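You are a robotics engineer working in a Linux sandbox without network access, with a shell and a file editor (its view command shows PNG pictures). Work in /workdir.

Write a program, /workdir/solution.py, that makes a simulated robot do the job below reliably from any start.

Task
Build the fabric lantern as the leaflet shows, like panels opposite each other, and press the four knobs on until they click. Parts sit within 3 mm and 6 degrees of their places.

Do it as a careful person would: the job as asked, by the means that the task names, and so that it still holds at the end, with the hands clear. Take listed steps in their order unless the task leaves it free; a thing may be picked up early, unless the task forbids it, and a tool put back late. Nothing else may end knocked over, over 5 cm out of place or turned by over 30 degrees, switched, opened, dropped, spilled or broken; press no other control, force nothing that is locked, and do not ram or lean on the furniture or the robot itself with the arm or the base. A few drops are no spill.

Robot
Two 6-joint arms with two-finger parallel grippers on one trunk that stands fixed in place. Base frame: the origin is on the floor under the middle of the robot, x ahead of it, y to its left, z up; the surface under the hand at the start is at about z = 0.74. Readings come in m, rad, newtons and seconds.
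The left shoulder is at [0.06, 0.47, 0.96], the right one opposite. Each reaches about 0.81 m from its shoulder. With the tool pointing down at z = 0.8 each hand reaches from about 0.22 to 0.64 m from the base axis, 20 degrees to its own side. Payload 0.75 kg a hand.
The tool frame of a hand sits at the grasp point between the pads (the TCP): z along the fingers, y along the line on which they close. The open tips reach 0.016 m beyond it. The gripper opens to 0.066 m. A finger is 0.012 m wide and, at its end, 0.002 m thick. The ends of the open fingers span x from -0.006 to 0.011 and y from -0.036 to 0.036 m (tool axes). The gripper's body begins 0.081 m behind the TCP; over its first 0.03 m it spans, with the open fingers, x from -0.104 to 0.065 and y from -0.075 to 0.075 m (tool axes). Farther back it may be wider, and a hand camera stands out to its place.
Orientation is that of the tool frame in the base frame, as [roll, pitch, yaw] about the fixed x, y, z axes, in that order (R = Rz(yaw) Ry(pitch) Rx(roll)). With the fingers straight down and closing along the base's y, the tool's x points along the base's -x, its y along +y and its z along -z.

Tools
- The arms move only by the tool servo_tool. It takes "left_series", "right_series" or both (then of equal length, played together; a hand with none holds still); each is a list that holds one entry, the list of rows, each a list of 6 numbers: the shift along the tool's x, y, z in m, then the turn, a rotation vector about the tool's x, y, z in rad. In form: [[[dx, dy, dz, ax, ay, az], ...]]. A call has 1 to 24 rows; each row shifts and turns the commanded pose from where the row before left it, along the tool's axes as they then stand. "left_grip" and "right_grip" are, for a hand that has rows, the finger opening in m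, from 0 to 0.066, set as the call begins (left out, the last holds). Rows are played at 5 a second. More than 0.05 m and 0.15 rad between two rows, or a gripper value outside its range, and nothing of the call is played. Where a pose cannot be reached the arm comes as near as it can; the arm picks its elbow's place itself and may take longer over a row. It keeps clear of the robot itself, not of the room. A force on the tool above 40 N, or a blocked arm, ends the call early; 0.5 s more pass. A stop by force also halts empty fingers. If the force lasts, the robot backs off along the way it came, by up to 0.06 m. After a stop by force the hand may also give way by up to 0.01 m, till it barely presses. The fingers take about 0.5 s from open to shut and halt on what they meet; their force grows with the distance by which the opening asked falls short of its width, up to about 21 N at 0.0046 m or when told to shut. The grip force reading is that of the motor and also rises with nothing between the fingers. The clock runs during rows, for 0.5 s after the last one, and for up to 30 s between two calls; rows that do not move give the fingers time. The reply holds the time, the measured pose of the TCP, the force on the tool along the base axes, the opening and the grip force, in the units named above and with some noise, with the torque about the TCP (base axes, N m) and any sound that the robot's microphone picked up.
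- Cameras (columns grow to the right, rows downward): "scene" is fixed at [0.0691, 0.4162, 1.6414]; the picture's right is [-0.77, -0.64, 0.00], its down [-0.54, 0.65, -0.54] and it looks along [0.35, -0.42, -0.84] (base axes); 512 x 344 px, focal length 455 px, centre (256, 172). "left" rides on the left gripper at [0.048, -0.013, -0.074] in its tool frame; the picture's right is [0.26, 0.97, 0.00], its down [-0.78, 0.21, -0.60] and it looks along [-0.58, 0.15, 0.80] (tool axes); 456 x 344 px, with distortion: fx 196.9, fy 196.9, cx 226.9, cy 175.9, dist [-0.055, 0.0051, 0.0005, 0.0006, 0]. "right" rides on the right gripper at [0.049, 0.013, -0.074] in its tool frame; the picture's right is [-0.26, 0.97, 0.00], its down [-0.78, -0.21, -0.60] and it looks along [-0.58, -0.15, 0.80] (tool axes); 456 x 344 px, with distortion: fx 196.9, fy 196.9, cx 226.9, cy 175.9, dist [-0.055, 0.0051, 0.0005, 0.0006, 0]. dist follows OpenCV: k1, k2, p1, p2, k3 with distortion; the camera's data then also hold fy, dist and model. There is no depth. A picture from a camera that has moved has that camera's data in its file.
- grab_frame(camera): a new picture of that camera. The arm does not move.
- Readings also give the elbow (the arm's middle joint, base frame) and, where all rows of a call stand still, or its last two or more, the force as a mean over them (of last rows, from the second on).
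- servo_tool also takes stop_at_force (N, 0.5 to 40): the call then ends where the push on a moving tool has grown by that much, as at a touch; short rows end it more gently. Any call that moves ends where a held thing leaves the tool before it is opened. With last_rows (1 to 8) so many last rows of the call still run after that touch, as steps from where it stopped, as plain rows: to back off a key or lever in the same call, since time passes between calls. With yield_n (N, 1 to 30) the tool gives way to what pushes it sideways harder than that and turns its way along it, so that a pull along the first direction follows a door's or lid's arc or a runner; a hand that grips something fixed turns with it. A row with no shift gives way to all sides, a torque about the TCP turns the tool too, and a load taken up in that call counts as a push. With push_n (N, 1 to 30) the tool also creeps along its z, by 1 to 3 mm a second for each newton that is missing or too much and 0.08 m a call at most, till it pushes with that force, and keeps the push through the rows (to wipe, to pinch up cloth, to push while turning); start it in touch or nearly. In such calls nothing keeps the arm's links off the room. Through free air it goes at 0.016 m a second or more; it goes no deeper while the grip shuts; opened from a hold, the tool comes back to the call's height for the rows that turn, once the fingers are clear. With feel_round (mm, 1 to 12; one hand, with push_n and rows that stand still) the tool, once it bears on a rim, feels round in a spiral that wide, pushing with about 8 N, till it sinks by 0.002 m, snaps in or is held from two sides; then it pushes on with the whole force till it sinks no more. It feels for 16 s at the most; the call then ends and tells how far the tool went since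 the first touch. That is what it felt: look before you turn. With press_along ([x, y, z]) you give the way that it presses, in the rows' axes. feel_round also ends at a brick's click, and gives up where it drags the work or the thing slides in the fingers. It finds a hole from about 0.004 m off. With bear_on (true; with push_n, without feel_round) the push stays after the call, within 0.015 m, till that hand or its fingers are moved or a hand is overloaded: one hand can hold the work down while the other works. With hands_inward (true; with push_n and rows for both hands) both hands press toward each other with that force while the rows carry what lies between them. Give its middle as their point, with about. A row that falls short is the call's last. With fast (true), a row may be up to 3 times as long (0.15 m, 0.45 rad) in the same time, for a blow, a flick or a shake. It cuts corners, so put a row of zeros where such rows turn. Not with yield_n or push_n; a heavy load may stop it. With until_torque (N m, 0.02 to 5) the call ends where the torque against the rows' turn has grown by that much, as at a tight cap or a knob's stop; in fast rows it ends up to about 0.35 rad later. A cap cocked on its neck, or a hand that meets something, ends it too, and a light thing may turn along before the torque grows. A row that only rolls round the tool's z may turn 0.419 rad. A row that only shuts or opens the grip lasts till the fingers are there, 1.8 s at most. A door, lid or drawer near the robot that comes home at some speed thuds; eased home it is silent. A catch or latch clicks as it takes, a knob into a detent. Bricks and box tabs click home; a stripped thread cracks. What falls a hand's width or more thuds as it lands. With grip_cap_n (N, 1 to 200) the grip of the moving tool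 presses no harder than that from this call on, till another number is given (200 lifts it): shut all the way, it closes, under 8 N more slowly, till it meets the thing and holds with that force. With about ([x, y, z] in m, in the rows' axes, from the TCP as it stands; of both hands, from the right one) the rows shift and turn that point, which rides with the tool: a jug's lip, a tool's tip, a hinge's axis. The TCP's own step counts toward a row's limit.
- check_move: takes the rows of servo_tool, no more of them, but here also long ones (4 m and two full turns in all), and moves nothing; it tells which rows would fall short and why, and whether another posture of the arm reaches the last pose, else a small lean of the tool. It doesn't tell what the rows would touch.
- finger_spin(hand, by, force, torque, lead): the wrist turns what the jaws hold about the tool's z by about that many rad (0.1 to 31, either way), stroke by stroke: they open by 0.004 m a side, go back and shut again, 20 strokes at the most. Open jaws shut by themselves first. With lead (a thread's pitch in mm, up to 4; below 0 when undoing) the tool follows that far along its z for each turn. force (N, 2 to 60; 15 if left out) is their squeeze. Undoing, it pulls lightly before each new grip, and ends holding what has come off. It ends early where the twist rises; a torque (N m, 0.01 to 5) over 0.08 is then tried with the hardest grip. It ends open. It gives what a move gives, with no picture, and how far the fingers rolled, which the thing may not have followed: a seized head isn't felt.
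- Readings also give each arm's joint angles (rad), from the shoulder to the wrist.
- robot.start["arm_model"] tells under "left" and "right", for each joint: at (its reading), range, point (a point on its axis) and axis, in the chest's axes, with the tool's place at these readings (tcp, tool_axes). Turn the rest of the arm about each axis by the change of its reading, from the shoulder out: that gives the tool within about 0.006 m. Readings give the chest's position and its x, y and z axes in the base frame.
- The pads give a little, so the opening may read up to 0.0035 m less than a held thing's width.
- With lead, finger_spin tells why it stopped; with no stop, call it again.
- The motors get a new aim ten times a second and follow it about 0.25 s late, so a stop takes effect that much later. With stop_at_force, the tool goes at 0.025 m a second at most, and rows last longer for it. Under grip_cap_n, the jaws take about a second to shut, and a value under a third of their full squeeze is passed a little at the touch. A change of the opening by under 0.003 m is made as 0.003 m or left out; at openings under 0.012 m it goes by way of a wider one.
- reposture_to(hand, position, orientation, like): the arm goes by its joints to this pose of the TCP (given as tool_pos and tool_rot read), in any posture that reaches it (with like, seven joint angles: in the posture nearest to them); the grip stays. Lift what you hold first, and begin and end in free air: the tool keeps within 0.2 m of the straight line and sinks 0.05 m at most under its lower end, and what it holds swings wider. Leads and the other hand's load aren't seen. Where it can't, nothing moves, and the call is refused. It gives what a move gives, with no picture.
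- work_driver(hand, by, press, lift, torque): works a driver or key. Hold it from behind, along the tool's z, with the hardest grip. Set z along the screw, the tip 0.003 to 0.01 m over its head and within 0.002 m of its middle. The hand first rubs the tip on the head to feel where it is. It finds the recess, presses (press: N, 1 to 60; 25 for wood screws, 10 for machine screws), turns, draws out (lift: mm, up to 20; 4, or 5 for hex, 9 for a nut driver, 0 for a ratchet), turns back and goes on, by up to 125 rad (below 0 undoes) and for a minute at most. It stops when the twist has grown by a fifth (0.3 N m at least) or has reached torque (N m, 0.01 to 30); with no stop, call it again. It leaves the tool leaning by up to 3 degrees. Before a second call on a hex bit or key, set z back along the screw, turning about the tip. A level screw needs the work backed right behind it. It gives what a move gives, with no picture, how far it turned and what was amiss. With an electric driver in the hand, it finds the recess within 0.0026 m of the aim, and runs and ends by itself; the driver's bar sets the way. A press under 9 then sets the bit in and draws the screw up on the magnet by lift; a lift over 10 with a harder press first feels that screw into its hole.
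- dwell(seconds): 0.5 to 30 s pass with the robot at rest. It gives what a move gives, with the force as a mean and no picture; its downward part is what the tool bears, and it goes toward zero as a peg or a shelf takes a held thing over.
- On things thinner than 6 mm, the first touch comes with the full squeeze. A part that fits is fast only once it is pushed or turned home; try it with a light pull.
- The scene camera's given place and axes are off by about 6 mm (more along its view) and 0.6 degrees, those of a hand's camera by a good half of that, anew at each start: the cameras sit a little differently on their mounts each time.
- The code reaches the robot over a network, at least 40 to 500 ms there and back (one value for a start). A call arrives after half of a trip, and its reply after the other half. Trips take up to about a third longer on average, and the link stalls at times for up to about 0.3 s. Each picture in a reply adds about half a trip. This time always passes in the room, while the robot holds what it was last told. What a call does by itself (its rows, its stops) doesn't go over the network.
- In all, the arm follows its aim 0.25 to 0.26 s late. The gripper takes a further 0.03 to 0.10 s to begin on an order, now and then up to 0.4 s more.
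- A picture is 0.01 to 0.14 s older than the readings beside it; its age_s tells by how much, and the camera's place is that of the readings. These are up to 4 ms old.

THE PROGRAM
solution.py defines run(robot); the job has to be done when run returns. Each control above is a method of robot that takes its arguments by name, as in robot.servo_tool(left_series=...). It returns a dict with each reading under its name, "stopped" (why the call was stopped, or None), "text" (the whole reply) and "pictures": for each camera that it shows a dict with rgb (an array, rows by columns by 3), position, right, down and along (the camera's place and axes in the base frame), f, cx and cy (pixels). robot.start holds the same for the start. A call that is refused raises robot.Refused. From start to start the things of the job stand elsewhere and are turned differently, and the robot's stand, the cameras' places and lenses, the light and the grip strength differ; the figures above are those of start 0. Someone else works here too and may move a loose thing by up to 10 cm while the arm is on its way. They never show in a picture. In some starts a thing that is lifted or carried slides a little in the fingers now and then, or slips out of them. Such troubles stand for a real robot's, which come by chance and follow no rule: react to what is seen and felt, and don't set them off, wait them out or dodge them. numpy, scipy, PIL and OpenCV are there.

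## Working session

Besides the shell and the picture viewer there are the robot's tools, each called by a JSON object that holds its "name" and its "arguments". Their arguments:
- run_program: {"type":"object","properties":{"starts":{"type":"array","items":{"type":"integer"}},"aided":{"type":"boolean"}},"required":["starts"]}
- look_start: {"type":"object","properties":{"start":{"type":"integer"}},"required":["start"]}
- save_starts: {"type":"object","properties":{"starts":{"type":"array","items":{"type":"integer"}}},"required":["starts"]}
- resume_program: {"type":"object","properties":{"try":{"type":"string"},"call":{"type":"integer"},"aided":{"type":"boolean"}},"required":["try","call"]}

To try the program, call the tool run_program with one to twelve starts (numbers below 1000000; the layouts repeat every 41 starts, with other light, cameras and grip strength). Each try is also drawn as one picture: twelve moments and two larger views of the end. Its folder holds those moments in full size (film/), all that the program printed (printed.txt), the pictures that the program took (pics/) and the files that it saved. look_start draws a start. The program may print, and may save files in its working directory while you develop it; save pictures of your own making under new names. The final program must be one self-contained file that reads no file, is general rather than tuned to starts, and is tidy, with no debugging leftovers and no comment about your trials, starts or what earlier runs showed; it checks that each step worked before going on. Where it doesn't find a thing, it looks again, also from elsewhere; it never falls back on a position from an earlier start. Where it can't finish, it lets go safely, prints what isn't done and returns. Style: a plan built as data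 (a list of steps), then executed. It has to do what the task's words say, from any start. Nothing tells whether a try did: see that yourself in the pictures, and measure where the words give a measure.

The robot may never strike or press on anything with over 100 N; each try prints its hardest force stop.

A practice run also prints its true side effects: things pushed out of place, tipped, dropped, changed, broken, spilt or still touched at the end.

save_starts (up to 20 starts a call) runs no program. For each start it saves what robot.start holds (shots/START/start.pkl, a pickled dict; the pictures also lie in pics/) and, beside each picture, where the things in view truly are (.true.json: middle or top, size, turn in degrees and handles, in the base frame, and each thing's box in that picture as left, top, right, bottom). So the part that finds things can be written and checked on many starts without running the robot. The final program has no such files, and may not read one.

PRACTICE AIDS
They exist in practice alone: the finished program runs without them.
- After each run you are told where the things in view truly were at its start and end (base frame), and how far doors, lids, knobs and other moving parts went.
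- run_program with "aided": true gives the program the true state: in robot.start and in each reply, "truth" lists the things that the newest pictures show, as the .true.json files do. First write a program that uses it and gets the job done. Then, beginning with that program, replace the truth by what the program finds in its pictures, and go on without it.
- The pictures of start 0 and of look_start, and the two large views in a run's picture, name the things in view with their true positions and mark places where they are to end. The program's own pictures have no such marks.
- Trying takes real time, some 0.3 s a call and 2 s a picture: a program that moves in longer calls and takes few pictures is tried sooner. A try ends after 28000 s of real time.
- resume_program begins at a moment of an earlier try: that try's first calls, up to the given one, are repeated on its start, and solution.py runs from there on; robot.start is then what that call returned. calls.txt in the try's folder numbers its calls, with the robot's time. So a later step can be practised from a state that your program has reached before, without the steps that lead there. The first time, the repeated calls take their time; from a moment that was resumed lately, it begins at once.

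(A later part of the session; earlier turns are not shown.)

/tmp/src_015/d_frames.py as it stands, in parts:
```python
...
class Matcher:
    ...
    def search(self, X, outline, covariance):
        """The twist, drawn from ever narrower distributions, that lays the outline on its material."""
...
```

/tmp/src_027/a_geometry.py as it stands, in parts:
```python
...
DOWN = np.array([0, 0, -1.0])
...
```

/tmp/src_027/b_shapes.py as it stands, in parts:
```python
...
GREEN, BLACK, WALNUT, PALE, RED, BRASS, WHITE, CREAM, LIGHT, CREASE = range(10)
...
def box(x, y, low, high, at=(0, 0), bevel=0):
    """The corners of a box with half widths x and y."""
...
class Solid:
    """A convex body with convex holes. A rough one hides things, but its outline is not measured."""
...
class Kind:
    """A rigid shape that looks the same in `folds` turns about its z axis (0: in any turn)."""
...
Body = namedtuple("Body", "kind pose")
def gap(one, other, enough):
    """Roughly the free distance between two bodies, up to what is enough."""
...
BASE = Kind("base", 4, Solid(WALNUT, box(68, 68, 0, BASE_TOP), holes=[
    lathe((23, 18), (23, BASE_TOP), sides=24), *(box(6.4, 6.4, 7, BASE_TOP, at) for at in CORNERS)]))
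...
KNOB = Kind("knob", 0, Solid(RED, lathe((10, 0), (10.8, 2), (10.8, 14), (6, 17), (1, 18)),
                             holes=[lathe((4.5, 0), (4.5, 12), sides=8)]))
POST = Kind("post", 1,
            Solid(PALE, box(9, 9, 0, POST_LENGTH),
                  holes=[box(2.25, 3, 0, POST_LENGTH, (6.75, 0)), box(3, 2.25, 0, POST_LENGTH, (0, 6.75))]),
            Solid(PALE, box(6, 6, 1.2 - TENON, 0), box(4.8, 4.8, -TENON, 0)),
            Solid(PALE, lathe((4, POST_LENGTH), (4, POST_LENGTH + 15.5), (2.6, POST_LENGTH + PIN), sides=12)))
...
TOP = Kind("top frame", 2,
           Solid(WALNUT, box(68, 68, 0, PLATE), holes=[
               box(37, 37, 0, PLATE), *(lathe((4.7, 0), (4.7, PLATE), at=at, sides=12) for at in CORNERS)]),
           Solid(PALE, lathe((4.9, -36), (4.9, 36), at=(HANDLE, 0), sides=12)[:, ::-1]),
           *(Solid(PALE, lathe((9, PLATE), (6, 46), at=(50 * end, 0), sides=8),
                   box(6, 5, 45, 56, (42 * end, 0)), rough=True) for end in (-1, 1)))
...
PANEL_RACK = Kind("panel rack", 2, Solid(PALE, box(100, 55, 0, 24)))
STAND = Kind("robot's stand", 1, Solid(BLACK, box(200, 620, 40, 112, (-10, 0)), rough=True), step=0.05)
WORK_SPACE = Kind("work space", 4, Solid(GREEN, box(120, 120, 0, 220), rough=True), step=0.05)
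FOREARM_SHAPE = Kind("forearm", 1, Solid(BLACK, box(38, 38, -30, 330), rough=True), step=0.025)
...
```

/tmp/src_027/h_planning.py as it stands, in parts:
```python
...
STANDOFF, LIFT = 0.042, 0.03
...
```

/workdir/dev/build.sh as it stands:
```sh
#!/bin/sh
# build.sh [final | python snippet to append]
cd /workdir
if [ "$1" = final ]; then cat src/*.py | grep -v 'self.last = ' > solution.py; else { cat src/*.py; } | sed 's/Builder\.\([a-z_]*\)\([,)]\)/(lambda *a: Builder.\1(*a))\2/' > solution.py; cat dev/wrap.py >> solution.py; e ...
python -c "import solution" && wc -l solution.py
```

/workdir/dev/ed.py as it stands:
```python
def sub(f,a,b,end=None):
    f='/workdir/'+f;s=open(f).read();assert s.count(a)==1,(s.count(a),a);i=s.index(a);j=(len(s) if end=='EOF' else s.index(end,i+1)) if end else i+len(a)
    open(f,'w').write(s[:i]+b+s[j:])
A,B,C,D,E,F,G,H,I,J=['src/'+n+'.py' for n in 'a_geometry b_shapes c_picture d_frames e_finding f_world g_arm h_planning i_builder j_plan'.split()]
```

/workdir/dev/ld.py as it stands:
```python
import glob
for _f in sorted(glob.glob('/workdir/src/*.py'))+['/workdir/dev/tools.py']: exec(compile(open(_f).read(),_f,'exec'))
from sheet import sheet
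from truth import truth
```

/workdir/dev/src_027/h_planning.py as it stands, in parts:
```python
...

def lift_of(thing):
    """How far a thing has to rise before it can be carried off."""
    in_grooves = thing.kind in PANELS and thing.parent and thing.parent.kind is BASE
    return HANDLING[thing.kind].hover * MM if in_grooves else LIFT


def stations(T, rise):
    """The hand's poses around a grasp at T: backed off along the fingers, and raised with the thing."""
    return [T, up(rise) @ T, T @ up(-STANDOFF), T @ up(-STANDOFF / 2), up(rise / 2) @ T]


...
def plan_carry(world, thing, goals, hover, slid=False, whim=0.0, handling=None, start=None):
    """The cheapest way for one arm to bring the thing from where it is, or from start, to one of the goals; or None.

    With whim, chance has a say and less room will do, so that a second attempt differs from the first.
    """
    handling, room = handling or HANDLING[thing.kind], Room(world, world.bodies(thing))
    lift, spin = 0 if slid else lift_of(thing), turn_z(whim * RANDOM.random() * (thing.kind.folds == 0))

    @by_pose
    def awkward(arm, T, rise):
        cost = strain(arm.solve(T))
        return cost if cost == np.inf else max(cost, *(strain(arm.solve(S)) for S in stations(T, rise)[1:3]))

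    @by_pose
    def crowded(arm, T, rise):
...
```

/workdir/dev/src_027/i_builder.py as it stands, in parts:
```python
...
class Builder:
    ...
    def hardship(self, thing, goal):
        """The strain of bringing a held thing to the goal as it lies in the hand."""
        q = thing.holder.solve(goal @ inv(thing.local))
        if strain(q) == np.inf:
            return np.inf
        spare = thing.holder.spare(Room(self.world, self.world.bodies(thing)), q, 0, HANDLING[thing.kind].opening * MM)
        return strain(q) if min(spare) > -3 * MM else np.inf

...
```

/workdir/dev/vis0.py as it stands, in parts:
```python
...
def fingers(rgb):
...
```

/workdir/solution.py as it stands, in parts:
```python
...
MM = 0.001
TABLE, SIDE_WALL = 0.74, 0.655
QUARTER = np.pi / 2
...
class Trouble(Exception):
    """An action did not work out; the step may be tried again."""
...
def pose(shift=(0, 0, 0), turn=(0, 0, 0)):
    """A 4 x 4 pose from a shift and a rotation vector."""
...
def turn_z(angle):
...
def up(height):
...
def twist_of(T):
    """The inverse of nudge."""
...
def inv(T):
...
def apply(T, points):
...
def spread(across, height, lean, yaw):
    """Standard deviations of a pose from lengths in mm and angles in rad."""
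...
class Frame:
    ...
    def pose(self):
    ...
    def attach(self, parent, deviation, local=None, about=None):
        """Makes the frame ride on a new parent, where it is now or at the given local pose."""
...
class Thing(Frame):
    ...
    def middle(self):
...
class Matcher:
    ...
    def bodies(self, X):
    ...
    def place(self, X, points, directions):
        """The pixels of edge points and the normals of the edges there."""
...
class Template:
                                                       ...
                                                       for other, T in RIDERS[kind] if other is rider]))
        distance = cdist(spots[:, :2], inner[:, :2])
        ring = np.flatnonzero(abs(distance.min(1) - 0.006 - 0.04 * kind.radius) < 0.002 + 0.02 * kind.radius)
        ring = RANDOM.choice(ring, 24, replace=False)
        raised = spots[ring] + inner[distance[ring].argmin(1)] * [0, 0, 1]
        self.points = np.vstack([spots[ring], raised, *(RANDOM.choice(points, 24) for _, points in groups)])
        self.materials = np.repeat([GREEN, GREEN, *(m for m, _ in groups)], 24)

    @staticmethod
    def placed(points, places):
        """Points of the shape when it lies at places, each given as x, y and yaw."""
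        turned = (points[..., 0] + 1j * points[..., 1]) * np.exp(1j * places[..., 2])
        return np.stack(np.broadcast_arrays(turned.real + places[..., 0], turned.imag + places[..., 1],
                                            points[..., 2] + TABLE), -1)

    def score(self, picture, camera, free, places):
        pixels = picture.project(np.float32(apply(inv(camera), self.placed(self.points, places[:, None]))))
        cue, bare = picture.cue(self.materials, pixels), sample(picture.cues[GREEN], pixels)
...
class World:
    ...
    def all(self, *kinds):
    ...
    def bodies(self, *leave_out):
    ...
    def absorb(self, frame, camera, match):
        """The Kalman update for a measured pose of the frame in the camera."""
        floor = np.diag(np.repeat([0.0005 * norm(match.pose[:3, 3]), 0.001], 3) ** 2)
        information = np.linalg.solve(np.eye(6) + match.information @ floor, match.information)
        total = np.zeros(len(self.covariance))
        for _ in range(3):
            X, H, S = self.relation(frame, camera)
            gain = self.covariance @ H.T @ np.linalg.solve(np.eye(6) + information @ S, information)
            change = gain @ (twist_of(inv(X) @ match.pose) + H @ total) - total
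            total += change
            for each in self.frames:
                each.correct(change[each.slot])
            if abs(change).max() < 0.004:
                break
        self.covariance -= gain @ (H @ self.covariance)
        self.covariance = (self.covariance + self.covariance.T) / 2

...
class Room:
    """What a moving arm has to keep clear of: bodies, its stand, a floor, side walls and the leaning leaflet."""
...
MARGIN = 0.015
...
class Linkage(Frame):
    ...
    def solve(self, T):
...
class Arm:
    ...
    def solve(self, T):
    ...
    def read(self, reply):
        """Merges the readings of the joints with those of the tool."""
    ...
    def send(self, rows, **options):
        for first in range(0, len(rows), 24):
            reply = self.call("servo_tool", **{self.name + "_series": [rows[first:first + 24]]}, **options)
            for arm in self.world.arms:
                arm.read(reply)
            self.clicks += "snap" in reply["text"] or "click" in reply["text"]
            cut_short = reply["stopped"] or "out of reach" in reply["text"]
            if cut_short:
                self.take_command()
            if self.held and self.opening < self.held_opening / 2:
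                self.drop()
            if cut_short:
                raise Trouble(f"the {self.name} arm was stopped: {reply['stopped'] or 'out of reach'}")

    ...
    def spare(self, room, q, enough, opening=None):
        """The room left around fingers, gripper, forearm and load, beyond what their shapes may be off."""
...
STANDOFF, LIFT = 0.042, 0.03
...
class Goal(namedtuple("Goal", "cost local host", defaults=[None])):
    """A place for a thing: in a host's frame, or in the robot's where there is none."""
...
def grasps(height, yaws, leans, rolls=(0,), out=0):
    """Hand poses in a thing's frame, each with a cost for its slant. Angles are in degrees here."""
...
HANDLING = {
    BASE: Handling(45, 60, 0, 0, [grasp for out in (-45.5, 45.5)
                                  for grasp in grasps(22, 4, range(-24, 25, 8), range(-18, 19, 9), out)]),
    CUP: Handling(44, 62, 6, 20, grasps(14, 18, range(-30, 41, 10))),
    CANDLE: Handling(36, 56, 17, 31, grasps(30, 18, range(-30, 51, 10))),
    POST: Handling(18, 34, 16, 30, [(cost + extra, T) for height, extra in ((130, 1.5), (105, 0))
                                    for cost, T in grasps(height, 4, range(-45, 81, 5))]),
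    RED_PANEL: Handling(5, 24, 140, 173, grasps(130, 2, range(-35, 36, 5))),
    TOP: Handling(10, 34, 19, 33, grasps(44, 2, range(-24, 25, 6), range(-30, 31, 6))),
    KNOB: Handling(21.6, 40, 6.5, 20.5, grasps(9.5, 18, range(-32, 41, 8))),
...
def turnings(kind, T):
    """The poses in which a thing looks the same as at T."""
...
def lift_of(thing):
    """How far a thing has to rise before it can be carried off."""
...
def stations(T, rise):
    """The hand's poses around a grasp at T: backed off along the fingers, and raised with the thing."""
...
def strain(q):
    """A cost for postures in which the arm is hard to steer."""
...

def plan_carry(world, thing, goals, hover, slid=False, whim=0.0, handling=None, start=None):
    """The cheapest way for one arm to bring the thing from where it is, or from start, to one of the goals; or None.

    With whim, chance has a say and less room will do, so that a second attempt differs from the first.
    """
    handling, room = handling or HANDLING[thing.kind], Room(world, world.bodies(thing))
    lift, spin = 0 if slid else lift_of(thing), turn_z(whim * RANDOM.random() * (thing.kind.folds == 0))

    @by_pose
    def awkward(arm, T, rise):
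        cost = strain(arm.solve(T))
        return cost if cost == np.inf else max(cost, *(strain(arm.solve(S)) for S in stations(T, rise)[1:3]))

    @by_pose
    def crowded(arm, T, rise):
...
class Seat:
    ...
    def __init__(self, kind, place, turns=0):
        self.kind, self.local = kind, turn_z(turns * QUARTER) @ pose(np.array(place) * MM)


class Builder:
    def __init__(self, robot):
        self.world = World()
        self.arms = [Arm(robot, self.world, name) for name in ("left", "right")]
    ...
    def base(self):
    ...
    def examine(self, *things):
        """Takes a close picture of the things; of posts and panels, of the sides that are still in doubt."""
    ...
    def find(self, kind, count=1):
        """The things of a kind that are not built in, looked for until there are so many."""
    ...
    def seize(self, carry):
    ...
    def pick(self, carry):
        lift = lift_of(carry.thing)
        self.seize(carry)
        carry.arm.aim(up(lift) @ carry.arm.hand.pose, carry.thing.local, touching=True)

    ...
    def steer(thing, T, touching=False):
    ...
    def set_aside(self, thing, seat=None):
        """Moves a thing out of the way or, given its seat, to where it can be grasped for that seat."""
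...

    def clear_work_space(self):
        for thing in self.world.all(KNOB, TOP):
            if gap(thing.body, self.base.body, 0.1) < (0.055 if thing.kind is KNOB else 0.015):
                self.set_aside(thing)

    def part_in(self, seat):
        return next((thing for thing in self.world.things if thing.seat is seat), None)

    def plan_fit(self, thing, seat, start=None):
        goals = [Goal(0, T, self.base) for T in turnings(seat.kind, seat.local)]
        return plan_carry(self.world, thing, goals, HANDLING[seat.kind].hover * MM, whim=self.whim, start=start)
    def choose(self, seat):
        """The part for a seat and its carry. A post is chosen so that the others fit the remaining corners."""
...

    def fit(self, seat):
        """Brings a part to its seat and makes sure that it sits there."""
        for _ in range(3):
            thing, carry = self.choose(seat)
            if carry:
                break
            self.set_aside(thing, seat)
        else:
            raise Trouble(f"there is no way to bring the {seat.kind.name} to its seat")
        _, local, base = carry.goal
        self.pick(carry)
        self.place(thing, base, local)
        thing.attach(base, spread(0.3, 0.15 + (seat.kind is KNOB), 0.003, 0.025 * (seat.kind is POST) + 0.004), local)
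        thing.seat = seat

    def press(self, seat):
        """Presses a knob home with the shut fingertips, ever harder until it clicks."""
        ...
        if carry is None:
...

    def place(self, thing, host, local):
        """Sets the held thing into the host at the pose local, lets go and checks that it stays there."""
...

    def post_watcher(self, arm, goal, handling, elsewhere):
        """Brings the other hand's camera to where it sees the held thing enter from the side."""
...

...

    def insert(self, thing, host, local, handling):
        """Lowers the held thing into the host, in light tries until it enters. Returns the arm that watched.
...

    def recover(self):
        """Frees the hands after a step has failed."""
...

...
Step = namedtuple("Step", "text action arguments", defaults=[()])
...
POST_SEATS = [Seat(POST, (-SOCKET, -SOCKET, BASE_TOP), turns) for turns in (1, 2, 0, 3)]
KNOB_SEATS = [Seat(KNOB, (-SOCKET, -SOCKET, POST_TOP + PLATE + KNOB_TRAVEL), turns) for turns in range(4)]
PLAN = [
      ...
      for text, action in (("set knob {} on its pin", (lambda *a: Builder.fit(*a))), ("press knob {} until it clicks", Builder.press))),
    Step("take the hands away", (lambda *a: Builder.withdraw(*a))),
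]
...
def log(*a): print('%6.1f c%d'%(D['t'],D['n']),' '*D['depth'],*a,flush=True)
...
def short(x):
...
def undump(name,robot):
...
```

```bash
cd /workdir && grep -n "HANDLE\b" src/b_shapes.py | head -2 && cat > /tmp/e.py <<'E'
exec(open('dev/ed.py').read())
sub(G,'''            if cut_short:
                raise''','''            if cut_short and np.any(rows):
                raise''')
sub(H,'grasps(44, 2,','grasps(36, 2,')
sub(H,'grasps(130, 2,','grasps(127, 2,')
sub(H,'whim=0.0, handling=None, start=None):','whim=0.0, handling=None, start=None, beside=()):')
sub(H,'''Room(world, world.bodies(thing))
''','''Room(world, [*world.bodies(thing), *beside])
''')
sub(B,'''STAND = Kind("robot's stand", 1, Solid(BLACK, box(200, 620, 40, 112, (-10, 0)), rough=True), step=0.05)
''','''STAND_FRONT, STAND_BOTTOM = 190, 40
STAND = Kind("robot's stand", 1, Solid(BLACK, box(STAND_FRONT, 620, STAND_BOTTOM, 112), rough=True), step=0.05)
LANTERN = Kind("lantern", 4, Solid(WALNUT, box(70, 70, 0, 196), rough=True), step=0.02)
''')
sub(I,'''    def clear_work_space(self):''','''    def clear_work_space(self):
        """Moves away what would be in the way, or hard to grasp once the lantern stands."""
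        lantern = [Body(LANTERN, self.base.pose)]
        for thing in self.find(KNOB, 4) + self.find(TOP):
            carry = plan_carry(self.world, thing, [Goal(0, thing.pose)], LIFT, beside=lantern)
            distance = gap(thing.body, self.base.body, 0.2)
            if distance < (0.055 if thing.kind is KNOB else 0.015) or distance < 0.15 and not (carry and carry.cost < 9):
                self.set_aside(thing)

''','    def part_in(')
sub(I,'''        lift = lift_of(carry.thing)''','''        """Takes a thing up, drawing it out first where it lies under the robot's stand."""
        thing, lift = carry.thing, lift_of(carry.thing)
        self.seize(carry)
        start, points = thing.pose, apply(thing.pose, thing.kind.points)
        shift = np.maximum((STAND_FRONT + 12) * MM - points[:, 0], 0)
        if shift.any():
            headroom = TABLE + (STAND_BOTTOM - 8) * MM - points[shift > 0, 2].max()
            self.steer(thing, up(max(headroom, 8 * MM)) @ start, touching=True)
        self.steer(thing, pose((shift.max(), 0, lift)) @ start, touching=True)

''','    @staticmethod\n    def let_go')
sub(I,'''    def fit(self, seat):''','''    def bring(self, seat):
        """Brings a part to its seat, by way of a second grasp if need be."""
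        for _ in range(3):
            thing, carry = self.choose(seat)
            if carry:
                self.pick(carry)
                self.place(thing, self.base, carry.goal.local)
                return thing
            self.set_aside(thing, seat)
        raise Trouble(f"there is no way to bring the {seat.kind.name} to its seat")

    def fit(self, seat):
        """Fills the seat, unless an attempt that was broken off has done so."""
        there = [thing for thing in self.find(seat.kind) if thing.parent is self.base
                 and norm((thing.local - seat.local)[:3, 3]) < 0.01 and self.sits(thing, seat.nearest(thing), self.world.looks)]
        thing = there[0] if there else self.bring(seat)
        play = spread(0.3, 0.15 + (seat.kind is KNOB), 0.003, 0.025 * (seat.kind is POST) + 0.004)
        thing.attach(self.base, play, seat.nearest(thing))
        thing.seat = seat

''','    def press(')
sub(I,'''        self.kind, self.local = kind, turn_z(turns * QUARTER) @ pose(np.array(place) * MM)
''','''        self.kind, self.local = kind, turn_z(turns * QUARTER) @ pose(np.array(place) * MM)

    def nearest(self, thing):
        """Of the ways in which a thing may sit here, the nearest to how it is turned."""
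        return min(turnings(self.kind, self.local), key=lambda T: norm(T - thing.local))
''')
sub(I,'''        for _ in range(3):
            off = twist_of(inv(local) @ thing.local)''','''        if not self.sits(thing, local, looks):
            raise Trouble(f"the {thing.kind.name} does not sit in its place")

    def sits(self, thing, local, since):
        """Whether the pictures after the given one show the thing at the pose local on its host."""
        for _ in range(3):
            off = twist_of(inv(local) @ thing.local)
            if thing.seen > since and norm(off[:3]) < 2.5 * MM and norm(off[3:5]) < 0.08 and abs(off[5]) < 0.3:
                return True
            self.examine(thing)
        return False

''','    def post_watcher(')
sub(I,'''    def recover(self):''','''    def inspect(self):
        """Makes sure that the top frame and the knobs, which rest on all the rest, still show in their seats."""
        since = self.world.looks
        for _ in range(5):
            unseen = [thing for thing in self.world.all(TOP, KNOB) if thing.seen <= since]
            if not unseen:
                return
            self.examine(*unseen)
        raise Trouble("not all parts show in their seats")

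    def recover(self):''')
sub(J,'KNOB_TRAVEL), turns) for turns in range(4)]','KNOB_TRAVEL), turns) for turns in (2, 1, 3, 0)]')
sub(J,'''    Step("take the hands away"''','''    Step("check the finished lantern", Builder.inspect),
    Step("take the hands away"''')
E
python /tmp/e.py && dev/build.sh '' && cat > dev/q15.py <<'E'
import sys,glob,re;sys.path.insert(0,'/workdir')
from solution import *
for d in sorted(glob.glob('runs/027_*')):
    n=re.search(r'c(\d+)\s+===== clear',open(d+'/log.txt').read())[1]
    b=undump(d+'/ck%s.pkl'%n,None);w=b.world;L=[Body(LANTERN,b.base.pose)];out=[]
    for t in w.all(KNOB,TOP):
        g=gap(t.body,b.base.body,.2)
        if g<.15: out.append('%s g%.0f %s'%(short(t)[:-6],g*1e3,[c and round(c.cost,1) for c in(plan_carry(w,t,[Goal(0,t.pose)],LIFT,beside=x) for x in(L,()))]))
    print(d[-7:],*out,sep=' | ')
E
OMP_NUM_THREADS=1 python dev/q15.py | sed 's/np.float64//g'
```

```text
5:TENON, SOCKET, BASE_TOP, POST_LENGTH, PIN, PLATE, HANDLE = 16, 50, 24, 140, 19, 8, 50
124:           Solid(PALE, lathe((4.9, -36), (4.9, 36), at=(HANDLE, 0), sides=12)[:, ::-1]),
2150 solution.py
start13 | knob[ 549. -165.  g109 [(3.8), (3.8)] | knob[378. 108. g61 [(3.0), (2.9)] | knob[447. 117. g121 [(2.9), (2.9)] | knob[ 448. -146.  g43 [(5.5), (2.9)] | top frame[333. 265. g123 [(0.5), (0.5)]
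start16 | top frame[365. 215. g98 [(0.4), (0.4)] | knob[295.  75. g61 [(6.7), (3.0)] | knob[376.  71. g46 [(4.8), (2.9)] | knob[226. 113. g122 [(9.5), (9.2)]
start17 | top frame[437. 237. g95 [(0.1), (0.1)] | knob[ 340. -274.  g118 [(11.0), (10.7)]
start18 | knob[386. 123. g76 [(2.9), (2.9)] | knob[ 414. -142.  g30 [(10.1), (2.9)] | knob[ 497. -186.  g102 [(3.1), (3.1)]
_start2 | knob[302.  61. g46 [(9.2), (3.0)] | knob[416. 127. g100 [(3.8), (3.8)]
start20 | knob[453. 125. g133 [(6.5), (5.7)] | top frame[331. 250. g123 [(0.2), (0.2)] | knob[269. 110. g93 [(5.4), (4.2)] | knob[221.  80. g87 [(15.2), (9.7)]
_start3 | top frame[488.  64. g55 [(0.4), (0.4)] | knob[366.  50. g28 [(8.6), (3.0)] | knob[359. 106. g70 [(3.0), (2.9)]
_start4 | top frame[303. 166. g56 [(0.3), (0.3)] | knob[ 444. -185.  g79 [(3.1), (2.9)] | knob[440. 100. g115 [(3.4), (3.4)] | knob[ 481. -140.  g64 [(2.9), (2.9)]
_start6 | top frame[400. 198. g68 [(0.5), (0.5)] | knob[476.  47. g121 [(3.6), (3.6)]
_start9 | knob[430.  93. g105 [(3.0), (3.0)] | knob[509. -36. g127 [(6.3), (4.3)] | knob[197.  39. g62 [None, None]
```

```bash
cd /workdir && cat > dev/q16.py <<'E'
import sys,glob,re;sys.path.insert(0,'/workdir')
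from solution import *
np.set_printoptions(precision=2)
for n in (61,127,537):
    b=undump('runs/027_start9/ck%d.pkl'%n,None);w=b.world;t=min(w.all(KNOB),key=lambda t:t.middle[0]);room=Room(w,w.bodies(t));h=HANDLING[KNOB];out=[]
    for arm in b.arms:
      for c,g in h.grasps:
        T=t.pose@g;qs=[arm.solve(S) for S in stations(T,LIFT)];st=max(strain(q) for q in qs[:3])
        if st<1e9: sp=np.min([arm.spare(room,q,MARGIN,h.opening*MM) for q in qs],0);out.append((sp.min(),arm.name,round(float(st),1),sp*1e3,T[:3,2],T[:3,0]))
    print(n,b.base.middle)
    for o in sorted(out,key=lambda o:-o[0])[:3]: print(*o[1:])
E
OMP_NUM_THREADS=1 python dev/q16.py
```

```text
61 [ 0.36 -0.08  0.75]
left 1.4 [-3.41  5.7  15.  ] [-0.63  0.1  -0.77] [ 0.76 -0.12 -0.64]
right 1.4 [-3.42  5.7  15.  ] [-0.63  0.1  -0.77] [ 0.76 -0.12 -0.64]
left 1.7 [-4.11 -3.89 15.  ] [-0.63 -0.12 -0.77] [ 0.75  0.14 -0.64]
127 [ 0.3  -0.07  0.75]
left 1.7 [-4.22  5.69 15.  ] [-0.63 -0.12 -0.77] [ 0.75  0.14 -0.64]
left 1.3 [-4.43 -0.05 15.  ] [-0.52  0.08 -0.85] [ 0.84 -0.14 -0.53]
right 1.2 [-4.43 -0.06 15.  ] [-0.52  0.08 -0.85] [ 0.84 -0.14 -0.53]
537 [ 0.3  -0.07  0.75]
left 1.4 [ -5.77 -11.64   4.63] [-0.52 -0.1  -0.85] [ 0.83  0.16 -0.53]
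left 0.7 [ -5.59 -14.2    1.28] [-0.52 -0.1  -0.85] [-0.83 -0.16  0.53]
left 2.2 [-11.67 -14.43  15.  ] [-0.55 -0.33 -0.77] [ 0.66  0.39 -0.64]
```

```bash
cd /workdir && cat > /tmp/e.py <<'E'
exec(open('dev/ed.py').read())
sub(H,'''    """How far a thing has to rise before''','''    """How far a thing has to rise straight up to leave what it stands in."""
    if thing.parent is None:
        return 0
    return HANDLING[thing.kind].hover * MM if thing.parent.kind is BASE else LIFT


''','def stations(')
sub(H,'0 if slid else lift_of(thing)','lift_of(thing)')
sub(I,'''        """Takes a thing up, drawing''','''        """Takes a thing up: straight out of a hole, from under the robot's stand, or else along the fingers."""
        thing, lift = carry.thing, lift_of(carry.thing)
        self.seize(carry)
        start, under = thing.pose, (STAND_FRONT + 12) * MM - apply(thing.pose, thing.kind.points)[:, 0].min()
        if lift:
            shifts = [(0, 0, lift)]
        elif thing.kind is TOP and under > 0:
            shifts = [(0, 0, 0.024), (under, 0, 0.024)]
        else:
            shifts = [LIFT * -DOWN if thing.kind is TOP else -STANDOFF * carry.arm.hand.pose[:3, 2]]
        for shift in shifts:
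            self.steer(thing, pose(shift) @ start, touching=True)

''','    @staticmethod\n    def let_go')
sub(I,'''        lantern = [Body(LANTERN, self.base.pose)]''','''        def trouble_with(thing, *beside):
            carry = plan_carry(self.world, thing, [Goal(0, thing.pose)], 0, beside=beside)
            return carry.cost if carry else np.inf

        for thing in self.find(KNOB, 4) + self.find(TOP):
            distance = gap(thing.body, self.base.body, 0.2)
            if distance < (0.055 if thing.kind is KNOB else 0.015) or distance < 0.15 and (
                    trouble_with(thing, Body(LANTERN, self.base.pose)) > np.clip(trouble_with(thing) + 2, 7, 20)):
                self.set_aside(thing)

''','    def part_in(')
sub(B,'STAND_FRONT, STAND_BOTTOM = 190, 40','STAND_FRONT = 190')
sub(B,'STAND_BOTTOM, 112','40, 112')
E
python /tmp/e.py && dev/build.sh '' && sed -i 's/stations(T,LIFT)/stations(T,0)/' dev/q16.py dev/q14.py && sed -i 's/for c,g in grasps.*:$/for c,g in h.grasps:/' dev/q14.py && export OMP_NUM_THREADS=1 && python dev/q16.py | head -8; python dev/q14.py | tail -8 | head -3 | sed 's/np.float64//g;s/array//g'; (python dev/kinsim.py 9 & python dev/kinsim.py 20; wait) 2>&1 | cut -c1-600
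```

```text
2157 solution.py
61 [ 0.36 -0.08  0.75]
left 1.4 [ 1.48  5.7  15.  ] [-0.63  0.1  -0.77] [ 0.76 -0.12 -0.64]
right 1.4 [ 1.48  5.7  15.  ] [-0.63  0.1  -0.77] [ 0.76 -0.12 -0.64]
left 1.3 [ 0.25 -0.09 15.  ] [-0.52  0.08 -0.85] [ 0.84 -0.14 -0.53]
127 [ 0.3  -0.07  0.75]
left 1.7 [ 1.52  5.69 15.  ] [-0.63 -0.12 -0.77] [ 0.75  0.14 -0.64]
left 1.3 [ 0.13 -0.05 15.  ] [-0.52  0.08 -0.85] [ 0.84 -0.14 -0.53]
right 1.2 [ 0.13 -0.06 15.  ] [-0.52  0.08 -0.85] [ 0.84 -0.14 -0.53]
((1.0915911908817182), ([ 0.43, -7.23, 15.  ]), ([ 0.85,  0.27,  2.41,  0.16,  0.58, -2.55]), (10.000000000000014))
((1.3497725761985697), ([ -5.24, -10.09,  15.  ]), ([ 0.83,  0.37,  2.26,  0.12,  0.82, -2.87]), (20.000000000000004))
((1.354632702783235), ([ -2.29, -10.41,  15.  ]), ([ 0.71,  0.32,  2.38,  0.4 ,  0.68, -2.54]), (19.99999999999998))
set the cup into the base: there is no way to move the cup
clear the space around the base: no knob was found
clear the space around the base: no knob was found
clear the space around the base: no knob was found
clear the space around the base: no knob was found
clear the space around the base: no knob was found
clear the space around the base: no knob was found
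9 48s L128 T409 bas:R0/1 cup:R10/9(25,15) can:L10/2(30,16) FAIL clear the space around the base: no knob was found
set the cup into the base: there is no way to move the cup
20 76s L122 T682 can:R20/3 bas:L8/0 cup:R20/7(20,21) can:R0/1(25,27) kno:R24/12 pos:L25/3(27,29) pos:L25/1(32,24) pos:L0/1(35,22) pos:L10/1(33,23) red:R0/0(22,16) red:R5/1(21,-13) cre:R0/0(26,30) cre:R10/1(22,12) top:L19/1(24,20) kno:R0/2(24,1) PR0 kno:L24/5(14,-5) PR0 kno:L8/3(21,-5) PR6 kno:L8/4(20,12)
```

```bash
cd /workdir && cat > /tmp/e.py <<'E'
exec(open('dev/ed.py').read())
sub(I,'if min(spare) > -3 * MM else','if min(spare) > -(3 + 2 * self.whim) * MM else')
E
python /tmp/e.py && dev/build.sh ''
```

```text
2157 solution.py
```

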